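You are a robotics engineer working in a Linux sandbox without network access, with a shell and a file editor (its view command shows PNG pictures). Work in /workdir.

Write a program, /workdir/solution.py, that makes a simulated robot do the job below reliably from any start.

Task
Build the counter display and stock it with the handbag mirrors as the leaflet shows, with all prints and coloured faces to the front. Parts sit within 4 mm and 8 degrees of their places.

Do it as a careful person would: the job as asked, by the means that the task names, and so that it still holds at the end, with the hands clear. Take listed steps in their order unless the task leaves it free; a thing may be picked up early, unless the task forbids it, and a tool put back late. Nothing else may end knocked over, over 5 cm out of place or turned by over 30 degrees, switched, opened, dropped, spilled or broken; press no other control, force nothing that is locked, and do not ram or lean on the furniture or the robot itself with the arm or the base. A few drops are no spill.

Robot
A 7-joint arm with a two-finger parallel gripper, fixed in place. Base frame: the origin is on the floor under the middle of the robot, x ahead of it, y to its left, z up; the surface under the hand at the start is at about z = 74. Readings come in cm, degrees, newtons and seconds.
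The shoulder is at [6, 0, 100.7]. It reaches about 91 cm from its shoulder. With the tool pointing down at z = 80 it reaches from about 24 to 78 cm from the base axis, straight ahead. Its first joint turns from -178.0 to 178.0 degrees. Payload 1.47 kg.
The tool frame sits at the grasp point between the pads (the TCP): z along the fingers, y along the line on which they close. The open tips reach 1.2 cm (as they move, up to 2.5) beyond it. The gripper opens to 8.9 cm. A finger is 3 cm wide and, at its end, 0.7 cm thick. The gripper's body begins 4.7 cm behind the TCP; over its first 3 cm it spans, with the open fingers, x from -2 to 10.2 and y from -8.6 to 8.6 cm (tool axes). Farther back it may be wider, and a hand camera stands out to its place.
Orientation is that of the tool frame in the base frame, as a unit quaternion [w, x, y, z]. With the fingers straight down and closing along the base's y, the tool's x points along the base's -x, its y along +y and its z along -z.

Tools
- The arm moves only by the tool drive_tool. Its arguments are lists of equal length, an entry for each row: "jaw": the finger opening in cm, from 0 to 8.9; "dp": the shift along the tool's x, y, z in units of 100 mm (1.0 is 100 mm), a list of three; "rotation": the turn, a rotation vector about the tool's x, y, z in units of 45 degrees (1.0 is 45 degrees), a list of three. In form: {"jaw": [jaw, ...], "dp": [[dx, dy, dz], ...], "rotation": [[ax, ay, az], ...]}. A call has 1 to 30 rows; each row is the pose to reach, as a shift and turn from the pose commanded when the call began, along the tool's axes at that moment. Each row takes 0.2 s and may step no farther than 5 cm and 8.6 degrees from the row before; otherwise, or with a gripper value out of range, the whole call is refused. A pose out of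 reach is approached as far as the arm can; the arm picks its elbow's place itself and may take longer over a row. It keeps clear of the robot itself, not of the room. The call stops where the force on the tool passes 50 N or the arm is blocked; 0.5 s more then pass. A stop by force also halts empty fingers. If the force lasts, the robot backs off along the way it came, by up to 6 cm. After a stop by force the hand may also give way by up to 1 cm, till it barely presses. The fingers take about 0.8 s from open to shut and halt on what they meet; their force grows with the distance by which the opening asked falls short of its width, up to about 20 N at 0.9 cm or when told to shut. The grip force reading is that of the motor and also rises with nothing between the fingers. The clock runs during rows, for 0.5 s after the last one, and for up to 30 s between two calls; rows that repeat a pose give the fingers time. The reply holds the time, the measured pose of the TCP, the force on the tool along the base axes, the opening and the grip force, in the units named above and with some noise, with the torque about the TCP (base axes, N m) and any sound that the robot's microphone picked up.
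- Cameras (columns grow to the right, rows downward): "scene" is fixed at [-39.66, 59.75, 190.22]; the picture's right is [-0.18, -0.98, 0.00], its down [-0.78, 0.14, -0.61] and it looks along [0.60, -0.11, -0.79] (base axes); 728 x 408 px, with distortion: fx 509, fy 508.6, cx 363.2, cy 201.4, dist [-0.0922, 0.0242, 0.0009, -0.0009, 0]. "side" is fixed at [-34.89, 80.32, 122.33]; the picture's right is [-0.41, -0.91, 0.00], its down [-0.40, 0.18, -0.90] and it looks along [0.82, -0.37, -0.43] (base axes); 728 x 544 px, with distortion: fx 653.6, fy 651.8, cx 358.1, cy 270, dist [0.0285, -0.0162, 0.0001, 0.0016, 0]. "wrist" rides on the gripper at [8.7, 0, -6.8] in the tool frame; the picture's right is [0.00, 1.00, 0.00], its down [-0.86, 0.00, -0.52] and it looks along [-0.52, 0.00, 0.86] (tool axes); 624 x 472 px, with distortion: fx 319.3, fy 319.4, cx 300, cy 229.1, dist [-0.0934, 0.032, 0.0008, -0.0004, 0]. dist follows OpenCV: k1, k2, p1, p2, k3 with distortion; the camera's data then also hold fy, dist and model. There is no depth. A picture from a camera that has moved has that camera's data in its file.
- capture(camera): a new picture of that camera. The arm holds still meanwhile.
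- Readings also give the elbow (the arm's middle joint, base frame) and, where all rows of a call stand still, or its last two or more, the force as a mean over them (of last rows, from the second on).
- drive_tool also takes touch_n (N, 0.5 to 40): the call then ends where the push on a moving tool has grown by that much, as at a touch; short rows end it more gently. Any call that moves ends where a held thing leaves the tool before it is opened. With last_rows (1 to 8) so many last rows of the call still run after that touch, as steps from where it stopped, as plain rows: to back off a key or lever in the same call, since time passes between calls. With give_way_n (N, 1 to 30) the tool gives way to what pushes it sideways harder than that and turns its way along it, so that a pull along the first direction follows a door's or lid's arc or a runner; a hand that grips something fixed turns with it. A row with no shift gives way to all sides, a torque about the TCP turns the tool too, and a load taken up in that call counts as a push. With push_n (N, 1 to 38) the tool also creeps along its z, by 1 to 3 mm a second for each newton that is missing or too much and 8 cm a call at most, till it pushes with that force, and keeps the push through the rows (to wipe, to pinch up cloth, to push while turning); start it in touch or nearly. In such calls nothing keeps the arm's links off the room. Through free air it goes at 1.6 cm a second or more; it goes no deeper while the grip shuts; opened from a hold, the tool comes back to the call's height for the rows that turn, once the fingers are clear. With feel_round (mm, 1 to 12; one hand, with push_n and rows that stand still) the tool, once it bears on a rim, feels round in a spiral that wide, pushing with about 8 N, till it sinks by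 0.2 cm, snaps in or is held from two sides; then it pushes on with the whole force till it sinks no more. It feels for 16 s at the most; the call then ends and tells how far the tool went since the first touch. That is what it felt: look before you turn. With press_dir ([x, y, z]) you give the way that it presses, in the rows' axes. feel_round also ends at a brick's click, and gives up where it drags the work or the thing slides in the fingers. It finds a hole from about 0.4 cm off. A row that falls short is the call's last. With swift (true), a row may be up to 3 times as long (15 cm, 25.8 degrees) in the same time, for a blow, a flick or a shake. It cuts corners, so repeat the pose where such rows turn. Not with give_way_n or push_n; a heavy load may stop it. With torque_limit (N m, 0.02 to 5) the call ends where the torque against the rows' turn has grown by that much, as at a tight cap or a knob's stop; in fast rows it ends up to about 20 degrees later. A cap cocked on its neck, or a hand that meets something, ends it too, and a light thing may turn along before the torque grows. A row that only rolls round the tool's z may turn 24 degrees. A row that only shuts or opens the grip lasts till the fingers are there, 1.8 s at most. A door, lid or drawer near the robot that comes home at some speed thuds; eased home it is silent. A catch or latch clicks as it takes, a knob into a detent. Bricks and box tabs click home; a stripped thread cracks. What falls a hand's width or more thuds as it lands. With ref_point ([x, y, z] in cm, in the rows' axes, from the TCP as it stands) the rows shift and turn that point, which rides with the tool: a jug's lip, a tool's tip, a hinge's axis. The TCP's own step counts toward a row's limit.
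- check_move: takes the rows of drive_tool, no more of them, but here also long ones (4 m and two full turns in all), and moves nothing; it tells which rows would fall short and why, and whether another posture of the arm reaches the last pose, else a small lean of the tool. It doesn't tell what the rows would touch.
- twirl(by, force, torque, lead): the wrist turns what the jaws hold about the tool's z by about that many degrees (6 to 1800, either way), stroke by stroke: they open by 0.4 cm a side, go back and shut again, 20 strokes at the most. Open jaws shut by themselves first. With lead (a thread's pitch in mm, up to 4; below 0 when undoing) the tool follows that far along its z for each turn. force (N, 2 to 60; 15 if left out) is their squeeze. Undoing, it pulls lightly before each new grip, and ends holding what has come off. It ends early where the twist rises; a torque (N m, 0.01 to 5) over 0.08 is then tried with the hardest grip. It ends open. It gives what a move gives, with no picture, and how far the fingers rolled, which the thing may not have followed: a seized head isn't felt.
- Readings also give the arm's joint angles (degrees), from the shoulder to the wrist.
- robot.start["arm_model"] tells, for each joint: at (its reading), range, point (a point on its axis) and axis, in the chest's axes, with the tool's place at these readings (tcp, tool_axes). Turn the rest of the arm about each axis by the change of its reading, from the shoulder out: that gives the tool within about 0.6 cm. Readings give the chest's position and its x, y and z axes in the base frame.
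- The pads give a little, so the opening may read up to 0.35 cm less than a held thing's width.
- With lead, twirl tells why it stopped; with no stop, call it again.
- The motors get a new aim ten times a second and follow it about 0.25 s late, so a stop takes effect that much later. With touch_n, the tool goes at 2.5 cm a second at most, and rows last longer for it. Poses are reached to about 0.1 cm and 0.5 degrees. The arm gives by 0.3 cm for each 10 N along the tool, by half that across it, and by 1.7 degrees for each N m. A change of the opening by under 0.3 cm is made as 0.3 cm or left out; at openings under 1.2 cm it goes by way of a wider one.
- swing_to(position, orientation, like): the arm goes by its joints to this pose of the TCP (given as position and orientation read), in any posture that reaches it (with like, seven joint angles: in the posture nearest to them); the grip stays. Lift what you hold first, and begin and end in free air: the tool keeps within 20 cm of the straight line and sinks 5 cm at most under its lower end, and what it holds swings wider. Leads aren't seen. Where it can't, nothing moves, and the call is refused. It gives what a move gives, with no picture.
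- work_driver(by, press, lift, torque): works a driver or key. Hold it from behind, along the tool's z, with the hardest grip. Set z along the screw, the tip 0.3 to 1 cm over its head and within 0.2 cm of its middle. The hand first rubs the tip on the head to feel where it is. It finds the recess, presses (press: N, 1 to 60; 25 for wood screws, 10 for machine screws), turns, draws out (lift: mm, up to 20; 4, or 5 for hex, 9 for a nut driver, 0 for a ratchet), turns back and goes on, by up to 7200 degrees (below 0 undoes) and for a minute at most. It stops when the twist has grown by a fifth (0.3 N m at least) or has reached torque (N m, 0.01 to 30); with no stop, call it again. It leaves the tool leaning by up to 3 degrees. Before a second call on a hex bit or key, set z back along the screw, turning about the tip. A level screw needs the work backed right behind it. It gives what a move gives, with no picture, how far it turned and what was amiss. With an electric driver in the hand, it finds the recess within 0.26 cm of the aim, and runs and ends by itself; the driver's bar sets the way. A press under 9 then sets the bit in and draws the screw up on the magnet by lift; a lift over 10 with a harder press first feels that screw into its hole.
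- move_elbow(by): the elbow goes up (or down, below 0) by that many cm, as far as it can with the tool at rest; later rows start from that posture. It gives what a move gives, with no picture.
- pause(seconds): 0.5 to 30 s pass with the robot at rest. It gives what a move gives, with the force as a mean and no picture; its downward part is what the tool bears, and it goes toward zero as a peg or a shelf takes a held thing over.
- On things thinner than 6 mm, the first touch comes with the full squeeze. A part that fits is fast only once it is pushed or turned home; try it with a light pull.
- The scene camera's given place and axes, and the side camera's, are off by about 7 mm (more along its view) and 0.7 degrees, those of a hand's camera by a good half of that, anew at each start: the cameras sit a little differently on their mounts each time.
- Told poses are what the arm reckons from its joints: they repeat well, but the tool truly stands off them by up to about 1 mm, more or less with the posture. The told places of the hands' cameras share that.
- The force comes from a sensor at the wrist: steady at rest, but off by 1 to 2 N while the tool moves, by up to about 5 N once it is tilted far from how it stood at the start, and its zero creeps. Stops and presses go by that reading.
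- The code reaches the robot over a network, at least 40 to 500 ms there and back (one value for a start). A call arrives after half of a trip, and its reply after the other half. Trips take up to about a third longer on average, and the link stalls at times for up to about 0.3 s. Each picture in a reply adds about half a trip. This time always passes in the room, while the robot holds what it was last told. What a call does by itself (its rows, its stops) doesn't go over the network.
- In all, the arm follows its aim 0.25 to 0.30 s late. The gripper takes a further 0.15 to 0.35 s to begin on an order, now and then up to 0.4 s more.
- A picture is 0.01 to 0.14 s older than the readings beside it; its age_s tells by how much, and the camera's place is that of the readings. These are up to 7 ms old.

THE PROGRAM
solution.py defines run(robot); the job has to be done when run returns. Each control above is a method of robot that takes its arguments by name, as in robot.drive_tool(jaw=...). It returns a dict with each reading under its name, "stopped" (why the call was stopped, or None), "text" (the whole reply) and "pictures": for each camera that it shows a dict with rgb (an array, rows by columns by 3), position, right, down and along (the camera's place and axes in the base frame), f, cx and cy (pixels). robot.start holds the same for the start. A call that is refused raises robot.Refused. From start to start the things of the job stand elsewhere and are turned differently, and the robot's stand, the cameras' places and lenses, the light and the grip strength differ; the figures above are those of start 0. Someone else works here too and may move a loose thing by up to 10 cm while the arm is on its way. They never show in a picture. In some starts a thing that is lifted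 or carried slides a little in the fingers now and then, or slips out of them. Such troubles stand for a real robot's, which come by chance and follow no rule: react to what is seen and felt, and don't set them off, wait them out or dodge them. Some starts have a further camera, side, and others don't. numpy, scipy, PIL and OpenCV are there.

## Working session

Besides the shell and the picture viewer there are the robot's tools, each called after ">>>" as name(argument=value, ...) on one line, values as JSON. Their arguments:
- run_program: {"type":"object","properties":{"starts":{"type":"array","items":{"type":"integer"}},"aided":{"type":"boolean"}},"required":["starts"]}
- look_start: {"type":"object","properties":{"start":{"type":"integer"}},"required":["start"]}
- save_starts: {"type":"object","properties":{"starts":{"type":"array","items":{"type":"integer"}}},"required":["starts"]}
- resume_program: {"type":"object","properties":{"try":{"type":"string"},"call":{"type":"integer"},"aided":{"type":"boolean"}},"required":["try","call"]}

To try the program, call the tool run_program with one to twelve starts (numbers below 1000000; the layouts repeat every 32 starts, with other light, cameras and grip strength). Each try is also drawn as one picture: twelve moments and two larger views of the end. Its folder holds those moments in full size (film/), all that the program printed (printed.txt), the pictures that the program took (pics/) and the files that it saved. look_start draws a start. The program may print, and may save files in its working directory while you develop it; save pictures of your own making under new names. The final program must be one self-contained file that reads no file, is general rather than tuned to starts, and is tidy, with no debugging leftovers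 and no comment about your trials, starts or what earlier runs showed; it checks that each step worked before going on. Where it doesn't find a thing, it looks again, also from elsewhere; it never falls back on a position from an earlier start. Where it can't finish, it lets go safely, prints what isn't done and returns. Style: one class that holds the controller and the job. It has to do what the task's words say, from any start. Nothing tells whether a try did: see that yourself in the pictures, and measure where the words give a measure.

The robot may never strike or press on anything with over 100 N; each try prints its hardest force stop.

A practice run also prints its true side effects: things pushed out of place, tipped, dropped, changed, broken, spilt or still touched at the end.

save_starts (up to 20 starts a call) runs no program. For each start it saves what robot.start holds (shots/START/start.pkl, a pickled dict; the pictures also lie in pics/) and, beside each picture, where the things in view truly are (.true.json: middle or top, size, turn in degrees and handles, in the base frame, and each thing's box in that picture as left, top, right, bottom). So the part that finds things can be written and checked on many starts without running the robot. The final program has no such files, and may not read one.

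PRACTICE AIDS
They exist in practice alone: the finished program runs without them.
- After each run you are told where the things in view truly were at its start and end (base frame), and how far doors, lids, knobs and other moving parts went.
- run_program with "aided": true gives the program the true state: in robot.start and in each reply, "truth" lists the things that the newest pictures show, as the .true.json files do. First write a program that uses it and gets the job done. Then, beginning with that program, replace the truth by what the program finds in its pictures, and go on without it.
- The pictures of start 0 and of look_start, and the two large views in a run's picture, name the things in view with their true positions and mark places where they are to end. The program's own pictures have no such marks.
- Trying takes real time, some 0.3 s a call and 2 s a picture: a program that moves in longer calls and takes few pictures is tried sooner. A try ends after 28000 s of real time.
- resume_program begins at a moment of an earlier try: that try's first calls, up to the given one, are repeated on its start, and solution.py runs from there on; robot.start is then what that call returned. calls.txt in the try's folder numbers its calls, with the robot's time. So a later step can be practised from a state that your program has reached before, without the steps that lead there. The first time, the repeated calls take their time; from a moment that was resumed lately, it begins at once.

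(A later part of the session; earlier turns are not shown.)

>>> run_program(starts=[136,137,138,139,140,141,142,143,144,145,146,147])

```text
start 136: the program ran to its end; ended at 1135 s after 604 calls; force stops 0; side effects: none; picture: runs/029_start136/film.png
truly, at the start (base frame, cm): display base middle [38.1, 35.4, 75.0], turned 21.0 degrees; stepped side middle [28.4, 64.4, 80.4], turned -27.0 degrees; sign post middle [23.1, 66.0, 84.3], turned 153.0 degrees; stepped side middle [32.9, 62.1, 80.4], turned -27.0 degrees; sign post middle [22.4, 71.7, 84.3], turned 153.0 degrees; slotted step middle [50.0, 0.7, 74.9], turned -44.0 degrees; slotted step middle [54.4, 8.9, 74.9], turned -39.0 degrees; slotted step middle [60.9, 12.1, 74.9], turned -44.0 degrees; header sign middle [69.4, 30.4, 76.7], turned -51.0 degrees; price ticket middle [66.5, 15.9, 76.5], turned -48.0 degrees; handbag mirror middle [0.3, 49.2, 77.6], turned -45.0 degrees; handbag mirror middle [3.3, 52.2, 77.6], turned -45.0 degrees; handbag mirror middle [6.2, 55.1, 77.6], turned -45.0 degrees; handbag mirror middle [8.5, 46.8, 77.6], turned -45.0 degrees; handbag mirror middle [11.5, 49.8, 77.6], turned -45.0 degrees; handbag mirror middle [5.6, 43.9, 77.6], turned -45.0 degrees
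truly, at the end (base frame, cm): display base middle [38.1, 35.4, 75.0], turned 21.0 degrees; stepped side middle [48.6, 39.5, 80.1], turned 22.0 degrees; sign post middle [27.3, 39.8, 84.4], turned -155.0 degrees; stepped side middle [27.7, 31.3, 80.1], turned 21.0 degrees; sign post middle [43.2, 46.0, 84.4], turned 81.0 degrees; slotted step middle [36.7, 39.4, 85.0], turned 21.0 degrees; slotted step middle [38.2, 35.4, 82.0], turned 21.0 degrees; slotted step middle [39.7, 31.5, 79.0], turned 22.0 degrees; header sign middle [35.3, 42.9, 93.9], turned 22.0 degrees; price ticket middle [41.1, 27.8, 76.8], turned 22.0 degrees; handbag mirror middle [33.5, 29.1, 81.7], turned 22.0 degrees; handbag mirror middle [39.8, 31.6, 81.7], turned 21.0 degrees; handbag mirror middle [46.0, 34.1, 81.7], turned 22.0 degrees; handbag mirror middle [32.0, 33.0, 84.7], turned 21.0 degrees; handbag mirror middle [38.3, 35.5, 84.7], turned 21.0 degrees; handbag mirror middle [44.6, 37.9, 84.7], turned 21.0 degrees
The display is built and stocked.
! t 1135.2 views 151

start 137: the program ran to its end; ended at 1081 s after 508 calls; force stops 0; side effects: none; picture: runs/029_start137/film.png
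truly, at the start (base frame, cm): display base middle [42.0, -11.5, 75.0], turned -94.0 degrees; stepped side middle [53.1, 17.8, 80.4], turned -83.0 degrees; sign post middle [51.5, 23.2, 84.3], turned 97.0 degrees; stepped side middle [53.7, 12.9, 80.4], turned -83.0 degrees; sign post middle [55.9, 26.9, 84.3], turned 97.0 degrees; slotted step middle [25.5, -43.6, 74.9], turned -88.0 degrees; slotted step middle [33.7, -46.8, 74.9], turned -80.0 degrees; slotted step middle [45.4, -47.8, 74.9], turned -99.0 degrees; header sign middle [60.6, -10.0, 76.7], turned 82.0 degrees; price ticket middle [55.3, -46.4, 76.5], turned -79.0 degrees; handbag mirror middle [30.7, 24.8, 77.6], turned -85.0 degrees; handbag mirror middle [34.8, 25.1, 77.6], turned -85.0 degrees; handbag mirror middle [39.0, 25.5, 77.6], turned -85.0 degrees; handbag mirror middle [35.5, 17.7, 77.6], turned -85.0 degrees; handbag mirror middle [39.7, 18.0, 77.6], turned -85.0 degrees; handbag mirror middle [31.3, 17.3, 77.6], turned -85.0 degrees
truly, at the end (base frame, cm): display base middle [42.0, -11.5, 75.0], turned -94.0 degrees; stepped side middle [41.1, -22.7, 80.1], turned -94.0 degrees; sign post middle [49.4, -20.5, 84.4], turned -124.0 degrees; stepped side middle [42.8, -0.3, 80.1], turned -94.0 degrees; sign post middle [50.6, -3.6, 84.4], turned 146.0 degrees; slotted step middle [46.2, -11.8, 85.0], turned -94.0 degrees; slotted step middle [42.0, -11.5, 82.0], turned -94.0 degrees; slotted step middle [37.8, -11.1, 79.0], turned 86.0 degrees; header sign middle [50.0, -12.1, 93.9], turned -94.0 degrees; price ticket middle [33.8, -10.9, 76.8], turned -94.0 degrees; handbag mirror middle [46.1, -11.8, 87.7], turned -94.0 degrees; handbag mirror middle [45.7, -18.5, 87.7],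 turned -94.0 degrees; handbag mirror middle [46.7, -5.1, 87.7], turned -94.0 degrees; handbag mirror middle [42.6, -4.8, 84.7], turned -95.0 degrees; handbag mirror middle [42.0, -11.5, 84.7], turned -94.0 degrees; handbag mirror middle [41.6, -18.2, 84.7], turned -94.0 degrees
The display is built and stocked.
! t 1081.2 views 125

start 138: the program ran to its end; ended at 875 s after 513 calls; force stops 0; side effects: none; picture: runs/029_start138/film.png
truly, at the start (base frame, cm): display base middle [40.6, -10.6, 75.0], turned -83.0 degrees; stepped side middle [62.2, 19.1, 80.4], turned -77.0 degrees; sign post middle [60.1, 24.3, 84.3], turned 103.0 degrees; stepped side middle [63.3, 14.3, 80.4], turned -77.0 degrees; sign post middle [64.0, 28.5, 84.3], turned 103.0 degrees; slotted step middle [33.1, -41.8, 74.9], turned -86.0 degrees; slotted step middle [39.5, -41.6, 74.9], turned -92.0 degrees; slotted step middle [46.6, -42.4, 74.9], turned -96.0 degrees; header sign middle [68.5, -38.3, 76.7], turned -97.0 degrees; price ticket middle [54.7, -38.4, 76.5], turned -91.0 degrees; handbag mirror middle [36.7, 26.5, 77.6], turned -88.0 degrees; handbag mirror middle [40.9, 26.7, 77.6], turned -88.0 degrees; handbag mirror middle [45.1, 26.9, 77.6], turned -88.0 degrees; handbag mirror middle [41.2, 19.2, 77.6], turned -88.0 degrees; handbag mirror middle [45.3, 19.4, 77.6], turned -88.0 degrees; handbag mirror middle [37.0, 19.0, 77.6], turned -88.0 degrees
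truly, at the end (base frame, cm): display base middle [40.6, -10.6, 75.0], turned -83.0 degrees; stepped side middle [41.9, -21.7, 80.1], turned -83.0 degrees; sign post middle [49.6, -18.1, 84.4], turned 97.0 degrees; stepped side middle [39.3, 0.5, 80.1], turned -83.0 degrees; sign post middle [47.5, -1.2, 84.4], turned -173.0 degrees; slotted step middle [44.8, -10.1, 85.0], turned 97.0 degrees; slotted step middle [36.5, -11.1, 79.0], turned 97.0 degrees; slotted step middle [40.6, -10.6, 82.0], turned -84.0 degrees; header sign middle [48.6, -9.7, 93.9], turned -83.0 degrees; price ticket middle [32.4, -11.5, 76.8], turned -83.0 degrees; handbag mirror middle [44.9, -10.2, 87.7], turned -84.0 degrees; handbag mirror middle [45.6, -16.8, 87.7], turned -84.0 degrees; handbag mirror middle [44.1, -3.5, 87.7], turned -84.0 degrees; handbag mirror middle [39.9, -4.0, 84.7], turned -83.0 degrees; handbag mirror middle [40.6, -10.7, 84.7], turned -84.0 degrees; handbag mirror middle [41.4, -17.3, 84.7], turned -83.0 degrees
The display is built and stocked.
! t 874.9 views 125

start 139: the program ran to its end; ended at 890 s after 488 calls; force stops 0; side effects: none; picture: runs/029_start139/film.png
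truly, at the start (base frame, cm): display base middle [45.2, 34.7, 75.0], turned -110.0 degrees; stepped side middle [31.5, 61.5, 80.4], turned -41.0 degrees; sign post middle [26.7, 64.3, 84.3], turned 139.0 degrees; stepped side middle [35.2, 58.2, 80.4], turned -41.0 degrees; sign post middle [27.4, 70.0, 84.3], turned 139.0 degrees; slotted step middle [58.8, -2.1, 74.9], turned -43.0 degrees; slotted step middle [62.7, 3.2, 74.9], turned -43.0 degrees; slotted step middle [67.5, 11.1, 74.9], turned -48.0 degrees; header sign middle [78.9, 26.9, 76.7], turned -56.0 degrees; price ticket middle [74.7, 14.8, 76.5], turned -45.0 degrees; handbag mirror middle [9.2, 49.5, 77.6], turned -43.0 degrees; handbag mirror middle [12.1, 52.5, 77.6], turned -43.0 degrees; handbag mirror middle [14.9, 55.6, 77.6], turned -43.0 degrees; handbag mirror middle [17.6, 47.5, 77.6], turned -43.0 degrees; handbag mirror middle [20.4, 50.5, 77.6], turned -43.0 degrees; handbag mirror middle [14.7, 44.4, 77.6], turned -43.0 degrees
truly, at the end (base frame, cm): display base middle [45.2, 34.7, 75.0], turned -110.0 degrees; stepped side middle [41.4, 24.2, 80.1], turned -110.0 degrees; sign post middle [55.7, 40.0, 84.4], turned 130.0 degrees; stepped side middle [49.1, 45.2, 80.1], turned -110.0 degrees; sign post middle [49.9, 24.0, 84.4], turned -80.0 degrees; slotted step middle [41.4, 36.2, 79.0], turned -110.0 degrees; slotted step middle [45.3, 34.8, 82.0], turned -110.0 degrees; slotted step middle [49.3, 33.3, 85.0], turned 70.0 degrees; header sign middle [52.8, 31.9, 93.9], turned -110.0 degrees; price ticket middle [37.6, 37.5, 76.8], turned -110.0 degrees; handbag mirror middle [49.3, 33.4, 87.7], turned -110.0 degrees; handbag mirror middle [47.0, 27.0, 87.7], turned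 -110.0 degrees; handbag mirror middle [51.6, 39.7, 87.7], turned -111.0 degrees; handbag mirror middle [47.7, 41.1, 84.7], turned -110.0 degrees; handbag mirror middle [45.3, 34.8, 84.7], turned -111.0 degrees; handbag mirror middle [43.0, 28.6, 84.7], turned -110.0 degrees
The display is built and stocked.
! t 890.0 views 125

start 140: the program ran to its end; ended at 756 s after 493 calls; force stops 0; side effects: none; picture: runs/029_start140/film.png
truly, at the start (base frame, cm): display base middle [48.5, 2.2, 75.0], turned 163.0 degrees; stepped side middle [62.1, 30.6, 80.4], turned -82.0 degrees; sign post middle [60.4, 35.9, 84.3], turned 98.0 degrees; stepped side middle [62.9, 25.6, 80.4], turned -82.0 degrees; sign post middle [64.7, 39.8, 84.3], turned 98.0 degrees; slotted step middle [30.7, -33.5, 74.9], turned -89.0 degrees; slotted step middle [40.5, -31.0, 74.9], turned -89.0 degrees; slotted step middle [46.8, -29.3, 74.9], turned -90.0 degrees; header sign middle [58.7, -32.6, 77.2], turned -93.0 degrees; price ticket middle [54.0, -32.4, 76.5], turned -93.0 degrees; handbag mirror middle [36.4, 38.3, 77.6], turned -98.0 degrees; handbag mirror middle [40.6, 37.7, 77.6], turned -98.0 degrees; handbag mirror middle [44.7, 37.1, 77.6], turned -98.0 degrees; handbag mirror middle [39.5, 30.3, 77.6], turned -98.0 degrees; handbag mirror middle [43.7, 29.6, 77.6], turned -98.0 degrees; handbag mirror middle [35.3, 30.9, 77.6], turned -98.0 degrees
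truly, at the end (base frame, cm): display base middle [48.5, 2.2, 75.0], turned 163.0 degrees; stepped side middle [37.8, 5.5, 80.1], turned 163.0 degrees; sign post middle [54.2, -8.0, 84.4], turned 133.0 degrees; stepped side middle [59.2, -1.1, 80.1], turned 163.0 degrees; sign post middle [38.0, -3.0, 84.4], turned 133.0 degrees; slotted step middle [47.3, -1.9, 85.0], turned 163.0 degrees; slotted step middle [49.8, 6.1, 79.0], turned -17.0 degrees; slotted step middle [48.5, 2.1, 82.0], turned 163.0 degrees; header sign middle [46.2, -5.5, 93.9], turned 163.0 degrees; price ticket middle [50.9, 10.0, 76.8], turned 163.0 degrees; handbag mirror middle [42.2, 4.1, 84.7], turned 163.0 degrees; handbag mirror middle [49.8, 6.1, 81.7], turned 163.0 degrees; handbag mirror middle [48.5, 2.1, 84.7], turned 162.0 degrees; handbag mirror middle [55.0, 0.1, 84.7], turned 162.0 degrees; handbag mirror middle [43.4, 8.1, 81.7], turned 163.0 degrees; handbag mirror middle [56.2, 4.2, 81.7], turned 163.0 degrees
The display is built and stocked.
! t 756.3 views 125

start 141: the program ran to its end; ended at 925 s after 510 calls; force stops 0; side effects: none; picture: runs/029_start141/film.png
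truly, at the start (base frame, cm): display base middle [52.8, -11.0, 75.0], turned -6.0 degrees; stepped side middle [61.4, 14.9, 80.4], turned -94.0 degrees; sign post middle [60.8, 20.4, 84.3], turned 86.0 degrees; stepped side middle [61.0, 9.9, 80.4], turned -94.0 degrees; sign post middle [65.8, 23.3, 84.3], turned 86.0 degrees; slotted step middle [31.1, -36.5, 74.9], turned 94.0 degrees; slotted step middle [38.3, -48.7, 74.9], turned -86.0 degrees; slotted step middle [46.1, -39.6, 74.9], turned -86.0 degrees; header sign middle [67.8, -41.2, 76.7], turned -106.0 degrees; price ticket middle [54.5, -44.2, 76.5], turned -86.0 degrees; handbag mirror middle [31.2, 23.4, 77.6], turned -84.0 degrees; handbag mirror middle [35.3, 23.8, 77.6], turned -84.0 degrees; handbag mirror middle [39.5, 24.3, 77.6], turned -84.0 degrees; handbag mirror middle [36.2, 16.4, 77.6], turned -84.0 degrees; handbag mirror middle [40.3, 16.8, 77.6], turned -84.0 degrees; handbag mirror middle [32.0, 15.9, 77.6], turned -84.0 degrees
truly, at the end (base frame, cm): display base middle [52.8, -11.0, 75.0], turned -6.0 degrees; stepped side middle [64.0, -12.3, 80.1], turned -6.0 degrees; sign post middle [45.2, -2.2, 84.4], turned -126.0 degrees; stepped side middle [41.7, -9.9, 80.1], turned -6.0 degrees; sign post middle [62.1, -4.0, 84.4], turned 24.0 degrees; slotted step middle [52.8, -11.2, 82.0], turned 174.0 degrees; slotted step middle [52.4, -15.2, 79.0], turned 174.0 degrees; slotted step middle [53.3, -7.0, 85.0], turned -6.0 degrees; header sign middle [53.8, -3.1, 93.9], turned -6.0 degrees; price ticket middle [51.9, -19.1, 76.8], turned -6.0 degrees; handbag mirror middle [53.4, -7.1, 87.7], turned -6.0 degrees; handbag mirror middle [60.1, -7.8, 87.7], turned -7.0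 degrees; handbag mirror middle [46.7, -6.3, 87.7], turned -6.0 degrees; handbag mirror middle [46.2, -10.5, 84.7], turned -6.0 degrees; handbag mirror middle [52.9, -11.2, 84.7], turned -6.0 degrees; handbag mirror middle [59.5, -11.9, 84.7], turned -6.0 degrees
The display is built and stocked.
! t 925.0 views 125

start 142: the program ran to its end; ended at 863 s after 511 calls; force stops 0; side effects: none; picture: runs/029_start142/film.png
truly, at the start (base frame, cm): display base middle [50.9, -1.0, 75.0], turned -15.0 degrees; stepped side middle [55.6, 26.7, 80.4], turned -93.0 degrees; sign post middle [54.9, 32.2, 84.3], turned 87.0 degrees; stepped side middle [55.4, 21.7, 80.4], turned -93.0 degrees; sign post middle [59.8, 35.2, 84.3], turned 87.0 degrees; slotted step middle [32.1, -41.6, 74.9], turned 89.0 degrees; slotted step middle [39.5, -32.6, 74.9], turned -93.0 degrees; slotted step middle [47.3, -33.0, 74.9], turned -98.0 degrees; header sign middle [66.6, -25.7, 76.7], turned 105.0 degrees; price ticket middle [55.0, -34.0, 76.5], turned -90.0 degrees; handbag mirror middle [35.7, 34.3, 77.6], turned -92.0 degrees; handbag mirror middle [39.9, 34.2, 77.6], turned -92.0 degrees; handbag mirror middle [44.1, 34.0, 77.6], turned -92.0 degrees; handbag mirror middle [39.7, 26.7, 77.6], turned -92.0 degrees; handbag mirror middle [43.9, 26.5, 77.6], turned -92.0 degrees; handbag mirror middle [35.5, 26.8, 77.6], turned -92.0 degrees
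truly, at the end (base frame, cm): display base middle [50.9, -1.0, 75.0], turned -15.0 degrees; stepped side middle [61.7, -4.0, 80.1], turned -15.0 degrees; sign post middle [44.8, 8.9, 84.4], turned 45.0 degrees; stepped side middle [40.1, 1.8, 80.1], turned -15.0 degrees; sign post middle [61.2, 4.5, 84.4], turned -45.0 degrees; slotted step middle [52.1, 3.0, 85.0], turned 165.0 degrees; slotted step middle [49.9, -5.1, 79.0], turned -15.0 degrees; slotted step middle [51.0, -1.1, 82.0], turned -15.0 degrees; header sign middle [53.1, 6.8, 93.9], turned -15.0 degrees; price ticket middle [48.8, -8.9, 76.8], turned -15.0 degrees; handbag mirror middle [52.2, 3.0, 87.7], turned -15.0 degrees; handbag mirror middle [58.6, 1.3, 87.7], turned -15.0 degrees; handbag mirror middle [45.7, 4.8, 87.7], turned -15.0 degrees; handbag mirror middle [44.6, 0.7, 84.7], turned -15.0 degrees; handbag mirror middle [51.0, -1.0, 84.7], turned -16.0 degrees; handbag mirror middle [43.5, -3.4, 81.7], turned -15.0 degrees
The display is built and stocked.
! t 863.2 views 126

start 143: the program ran to its end; ended at 1008 s after 547 calls; force stops 0; side effects: none; picture: runs/029_start143/film.png
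truly, at the start (base frame, cm): display base middle [51.6, 2.8, 75.0], turned 5.0 degrees; stepped side middle [58.2, 28.9, 80.4], turned -91.0 degrees; sign post middle [57.3, 34.4, 84.3], turned 89.0 degrees; stepped side middle [58.0, 23.9, 80.4], turned -91.0 degrees; sign post middle [62.2, 37.5, 84.3], turned 89.0 degrees; slotted step middle [33.4, -23.7, 74.9], turned 89.0 degrees; slotted step middle [39.8, -25.5, 74.9], turned -93.0 degrees; slotted step middle [47.4, -23.4, 74.9], turned -93.0 degrees; header sign middle [61.4, -25.9, 77.2], turned -87.0 degrees; price ticket middle [56.7, -26.2, 76.5], turned -87.0 degrees; handbag mirror middle [32.5, 36.2, 77.6], turned -83.0 degrees; handbag mirror middle [36.7, 36.7, 77.6], turned -83.0 degrees; handbag mirror middle [40.9, 37.2, 77.6], turned -83.0 degrees; handbag mirror middle [37.7, 29.3, 77.6], turned -83.0 degrees; handbag mirror middle [41.8, 29.8, 77.6], turned -83.0 degrees; handbag mirror middle [33.5, 28.7, 77.6], turned -83.0 degrees
truly, at the end (base frame, cm): display base middle [51.6, 2.8, 75.0], turned 5.0 degrees; stepped side middle [62.8, 3.9, 80.1], turned 5.0 degrees; sign post middle [42.4, 10.0, 84.4], turned 65.0 degrees; stepped side middle [40.5, 1.8, 80.1], turned 5.0 degrees; sign post middle [59.3, 11.6, 84.4], turned 155.0 degrees; slotted step middle [51.6, 2.9, 82.0], turned -175.0 degrees; slotted step middle [52.0, -1.3, 79.0], turned 5.0 degrees; slotted step middle [51.2, 7.1, 85.0], turned 5.0 degrees; header sign middle [50.9, 10.8, 93.9], turned 5.0 degrees; price ticket middle [52.4, -5.3, 76.8], turned 5.0 degrees; handbag mirror middle [58.3, 3.6, 84.7], turned 5.0 degrees; handbag mirror middle [57.9, 7.7, 87.7], turned 5.0 degrees; handbag mirror middle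 [44.5, 6.4, 87.7], turned 5.0 degrees; handbag mirror middle [45.0, 2.4, 84.7], turned 5.0 degrees; handbag mirror middle [51.6, 2.9, 84.7], turned 5.0 degrees; handbag mirror middle [51.3, 7.0, 87.7], turned 5.0 degrees
The display is built and stocked.
! t 1007.9 views 135

start 144: the program ran to its end; ended at 1313 s after 731 calls; force stops 0; side effects: none; picture: runs/029_start144/film.png
truly, at the start (base frame, cm): display base middle [41.1, 2.3, 75.0], turned 0.0 degrees; stepped side middle [54.5, 28.3, 80.4], turned -71.0 degrees; sign post middle [51.8, 33.2, 84.3], turned 109.0 degrees; stepped side middle [56.1, 23.6, 80.4], turned -71.0 degrees; sign post middle [55.3, 37.8, 84.3], turned 109.0 degrees; slotted step middle [25.9, -29.7, 74.9], turned -94.0 degrees; slotted step middle [33.9, -28.3, 74.9], turned -96.0 degrees; slotted step middle [41.7, -24.0, 74.9], turned -86.0 degrees; header sign middle [60.9, -16.8, 76.7], turned -88.0 degrees; price ticket middle [49.1, -30.7, 76.5], turned -89.0 degrees; handbag mirror middle [27.7, 37.7, 77.6], turned -98.0 degrees; handbag mirror middle [31.8, 37.1, 77.6], turned -98.0 degrees; handbag mirror middle [36.0, 36.5, 77.6], turned -98.0 degrees; handbag mirror middle [30.7, 29.7, 77.6], turned -98.0 degrees; handbag mirror middle [34.9, 29.1, 77.6], turned -98.0 degrees; handbag mirror middle [26.6, 30.3, 77.6], turned -98.0 degrees
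truly, at the end (base frame, cm): display base middle [41.1, 2.3, 75.0], turned 0.0 degrees; stepped side middle [52.3, 2.2, 80.1], turned 0.0 degrees; sign post middle [49.6, 10.3, 84.4], turned -30.0 degrees; stepped side middle [30.0, 2.3, 80.1], turned 0.0 degrees; sign post middle [32.7, 10.3, 84.4], turned 89.0 degrees; slotted step middle [41.2, 6.4, 85.0], turned 180.0 degrees; slotted step middle [41.2, 2.2, 82.0], turned 180.0 degrees; slotted step middle [41.1, -2.0, 79.0], turned 0.0 degrees; header sign middle [41.1, 10.2, 93.9], turned 0.0 degrees; price ticket middle [41.0, -5.9, 76.8], turned 0.0 degrees; handbag mirror middle [47.9, 2.1, 84.7], turned 0.0 degrees; handbag mirror middle [47.9, 6.4, 87.7], turned -1.0 degrees; handbag mirror middle [47.8, -2.1, 81.7], turned 0.0 degrees; handbag mirror middle [41.1, -1.9, 81.7], turned 0.0 degrees; handbag mirror middle [41.2, 2.2, 84.7], turned -1.0 degrees; handbag mirror middle [41.2, 6.4, 87.7], turned 0.0 degrees
The display is built and stocked.
! t 1312.7 views 178

start 145: the program ran to its end; ended at 849 s after 499 calls; force stops 0; side effects: none; picture: runs/029_start145/film.png
truly, at the start (base frame, cm): display base middle [53.5, 34.0, 75.0], turned -137.0 degrees; stepped side middle [39.3, 52.2, 80.4], turned -59.0 degrees; sign post middle [35.6, 56.4, 84.3], turned 121.0 degrees; stepped side middle [41.9, 47.9, 80.4], turned -59.0 degrees; sign post middle [38.1, 61.6, 84.3], turned 121.0 degrees; slotted step middle [54.8, -2.4, 74.9], turned 137.0 degrees; slotted step middle [62.0, -0.6, 74.9], turned -48.0 degrees; slotted step middle [70.2, 3.4, 74.9], turned -47.0 degrees; header sign middle [74.4, 24.1, 76.7], turned -36.0 degrees; price ticket middle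 [73.2, 11.0, 76.5], turned -43.0 degrees; handbag mirror middle [11.1, 43.0, 77.6], turned -52.0 degrees; handbag mirror middle [14.4, 45.6, 77.6], turned -52.0 degrees; handbag mirror middle [17.7, 48.2, 77.6], turned -52.0 degrees; handbag mirror middle [19.1, 39.7, 77.6], turned -52.0 degrees; handbag mirror middle [22.4, 42.3, 77.6], turned -52.0 degrees; handbag mirror middle [15.8, 37.1, 77.6], turned -52.0 degrees
truly, at the end (base frame, cm): display base middle [53.5, 34.0, 75.0], turned -137.0 degrees; stepped side middle [45.4, 26.4, 80.1], turned -137.0 degrees; sign post middle [65.2, 34.0, 84.4], turned 163.0 degrees; stepped side middle [61.7, 41.7, 80.1], turned -137.0 degrees; sign post middle [52.8, 22.4, 84.4], turned -167.0 degrees; slotted step middle [53.6, 34.1, 82.0], turned 43.0 degrees; slotted step middle [50.8, 37.1, 79.0], turned 43.0 degrees; slotted step middle [56.5, 31.0, 85.0], turned 43.0 degrees; header sign middle [59.1, 28.2, 93.9], turned -137.0 degrees; price ticket middle [48.0, 40.0, 76.8], turned -137.0 degrees; handbag mirror middle [48.8, 29.6, 84.7], turned -137.0 degrees; handbag mirror middle [51.7, 26.4, 87.7], turned -137.0 degrees; handbag mirror middle [61.5, 35.6, 87.7], turned -137.0 degrees; handbag mirror middle [58.6, 38.7, 84.7], turned -137.0 degrees; handbag mirror middle [53.7, 34.1, 84.7], turned -137.0 degrees; handbag mirror middle [56.6, 31.1, 87.7], turned -137.0 degrees
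The display is built and stocked.
! t 848.9 views 125

start 146: the program ran to its end; ended at 853 s after 506 calls; force stops 0; side effects: none; picture: runs/029_start146/film.png
truly, at the start (base frame, cm): display base middle [47.8, 35.5, 75.0], turned -43.0 degrees; stepped side middle [30.8, 60.6, 80.4], turned -26.0 degrees; sign post middle [25.4, 62.1, 84.3], turned 154.0 degrees; stepped side middle [35.3, 58.4, 80.4], turned -26.0 degrees; sign post middle [24.6, 67.8, 84.3], turned 154.0 degrees; slotted step middle [41.4, 11.7, 74.9], turned -52.0 degrees; slotted step middle [58.8, 4.4, 74.9], turned -42.0 degrees; slotted step middle [66.9, 10.7, 74.9], turned -38.0 degrees; header sign middle [75.2, 25.1, 77.2], turned -50.0 degrees; price ticket middle [71.6, 22.1, 76.5], turned -50.0 degrees; handbag mirror middle [8.0, 48.5, 77.6], turned -57.0 degrees; handbag mirror middle [11.5, 50.8, 77.6], turned -57.0 degrees; handbag mirror middle [15.0, 53.1, 77.6], turned -57.0 degrees; handbag mirror middle [15.6, 44.5, 77.6], turned -57.0 degrees; handbag mirror middle [19.1, 46.9, 77.6], turned -57.0 degrees; handbag mirror middle [12.1, 42.2, 77.6], turned -57.0 degrees
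truly, at the end (base frame, cm): display base middle [47.8, 35.5, 75.0], turned -43.0 degrees; stepped side middle [55.9, 27.8, 80.1], turned -43.0 degrees; sign post middle [47.1, 47.2, 84.4], turned 17.0 degrees; stepped side middle [39.6, 43.2, 80.1], turned -44.0 degrees; sign post middle [59.4, 35.5, 84.5], turned 17.0 degrees; slotted step middle [47.8, 35.6, 82.0], turned -44.0 degrees; slotted step middle [44.8, 32.6, 79.0], turned 136.0 degrees; slotted step middle [50.6, 38.6, 85.0], turned 137.0 degrees; header sign middle [53.2, 41.5, 93.9], turned -44.0 degrees; price ticket middle [42.1, 29.6, 76.8], turned -43.0 degrees; handbag mirror middle [50.6, 38.6, 87.7], turned -43.0 degrees; handbag mirror middle [55.4, 34.1, 87.7], turned -43.0 degrees; handbag mirror middle [45.7, 43.3, 87.7], turned -44.0 degrees; handbag mirror middle [42.9, 40.3, 84.7], turned -43.0 degrees; handbag mirror middle [47.7, 35.7, 84.7], turned -44.0 degrees; handbag mirror middle [40.0, 37.3, 81.7], turned -44.0 degrees
The display is built and stocked.
! t 852.5 views 125

start 147: the program ran to its end; ended at 946 s after 559 calls; force stops 0; side effects: none; picture: runs/029_start147/film.png
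truly, at the start (base frame, cm): display base middle [43.2, 37.8, 75.0], turned -37.0 degrees; stepped side middle [32.1, 62.5, 80.4], turned -54.0 degrees; sign post middle [28.0, 66.4, 84.3], turned 126.0 degrees; stepped side middle [35.0, 58.5, 80.4], turned -54.0 degrees; sign post middle [30.0, 71.8, 84.3], turned 126.0 degrees; slotted step middle [47.9, 11.5, 74.9], turned 135.0 degrees; slotted step middle [63.0, 9.3, 74.9], turned -45.0 degrees; slotted step middle [66.0, 14.8, 74.9], turned -45.0 degrees; header sign middle [73.1, 32.5, 76.7], turned 145.0 degrees; price ticket middle [67.2, 21.9, 76.5], turned -47.0 degrees; handbag mirror middle [7.1, 57.1, 77.6], turned -58.0 degrees; handbag mirror middle [10.7, 59.4, 77.6], turned -58.0 degrees; handbag mirror middle [14.2, 61.6, 77.6], turned -58.0 degrees; handbag mirror middle [14.7, 53.0, 77.6], turned -58.0 degrees; handbag mirror middle [18.2, 55.3, 77.6], turned -58.0 degrees; handbag mirror middle [11.1, 50.8, 77.6], turned -58.0 degrees
truly, at the end (base frame, cm): display base middle [43.2, 37.8, 75.0], turned -37.0 degrees; stepped side middle [52.1, 31.1, 80.1], turned -37.0 degrees; sign post middle [41.3, 49.3, 84.4], turned -67.0 degrees; stepped side middle [34.3, 44.6, 80.1], turned -37.0 degrees; sign post middle [54.8, 39.0, 84.4], turned 142.0 degrees; slotted step middle [40.6, 34.6, 79.0], turned 143.0 degrees; slotted step middle [43.2, 37.9, 82.0], turned 143.0 degrees; slotted step middle [45.8, 41.2, 85.0], turned 143.0 degrees; header sign middle [48.1, 44.2, 93.9], turned -38.0 degrees; price ticket middle [38.2, 31.3, 76.8], turned -37.0 degrees; handbag mirror middle [45.8, 41.2, 87.7], turned -37.0 degrees; handbag mirror middle [51.2, 37.1, 87.7], turned -38.0 degrees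; handbag mirror middle [40.5, 45.3, 87.7], turned -37.0 degrees; handbag mirror middle [38.0, 42.0, 84.7], turned -38.0 degrees; handbag mirror middle [43.3, 37.9, 84.7], turned -38.0 degrees; handbag mirror middle [48.6, 33.8, 84.7], turned -37.0 degrees
The display is built and stocked.
! t 945.7 views 137
```

```bash
cd /workdir && python3 dev/st.py 29 | cut -c1-400 | head -150; cat dev/build.sh
```

```text
## 029_start136
   rigsid >seat c2 w0.8g1 [6 tries]
   pritic >seat c2 w0.4g0 <ticket slipped out of fingers.> F(v67 0.94) >seat c2 w0.4g0
   yelmid >seat c1 w3.4g0 <yellow slipped out of fingers.> F(v119 0.69) >seat c1 w3.4g0
## 029_start137
## 029_start138
## 029_start139
## 029_start140
## 029_start141
## 029_start142
## 029_start143
   topste >seat c1 w3.6g0 <step is not where it was.> F(v43 0.90) >seat c1 w3.6g0
## 029_start144
   blumid >seat c1 w3.4g0 <blue slipped out of fingers.> F(v93 0.73) >slot 0 c16 w3.4g4 [16 tries] >seat c1 w3.4g0
   yelbot >seat c1 w3.4g0 <yellow slipped out of fingers.> F(v142 0.78) >slot 8 c13 w3.4g2 [5 tries] >seat c1 w3.4g0
## 029_start145
## 029_start146
## 029_start147
   midste >seat c1 w3.6g0 <step slipped out of fingers.> F(v37 0.88) >seat c1 w3.6g0
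#!/bin/bash
cd /workdir
if [ -n "$1" ]; then cat dev/core.py dev/hooks.py dev/$1.py > solution.py; else cp dev/core.py solution.py; fi
python3 -m py_compile solution.py && wc -l solution.py; date
```

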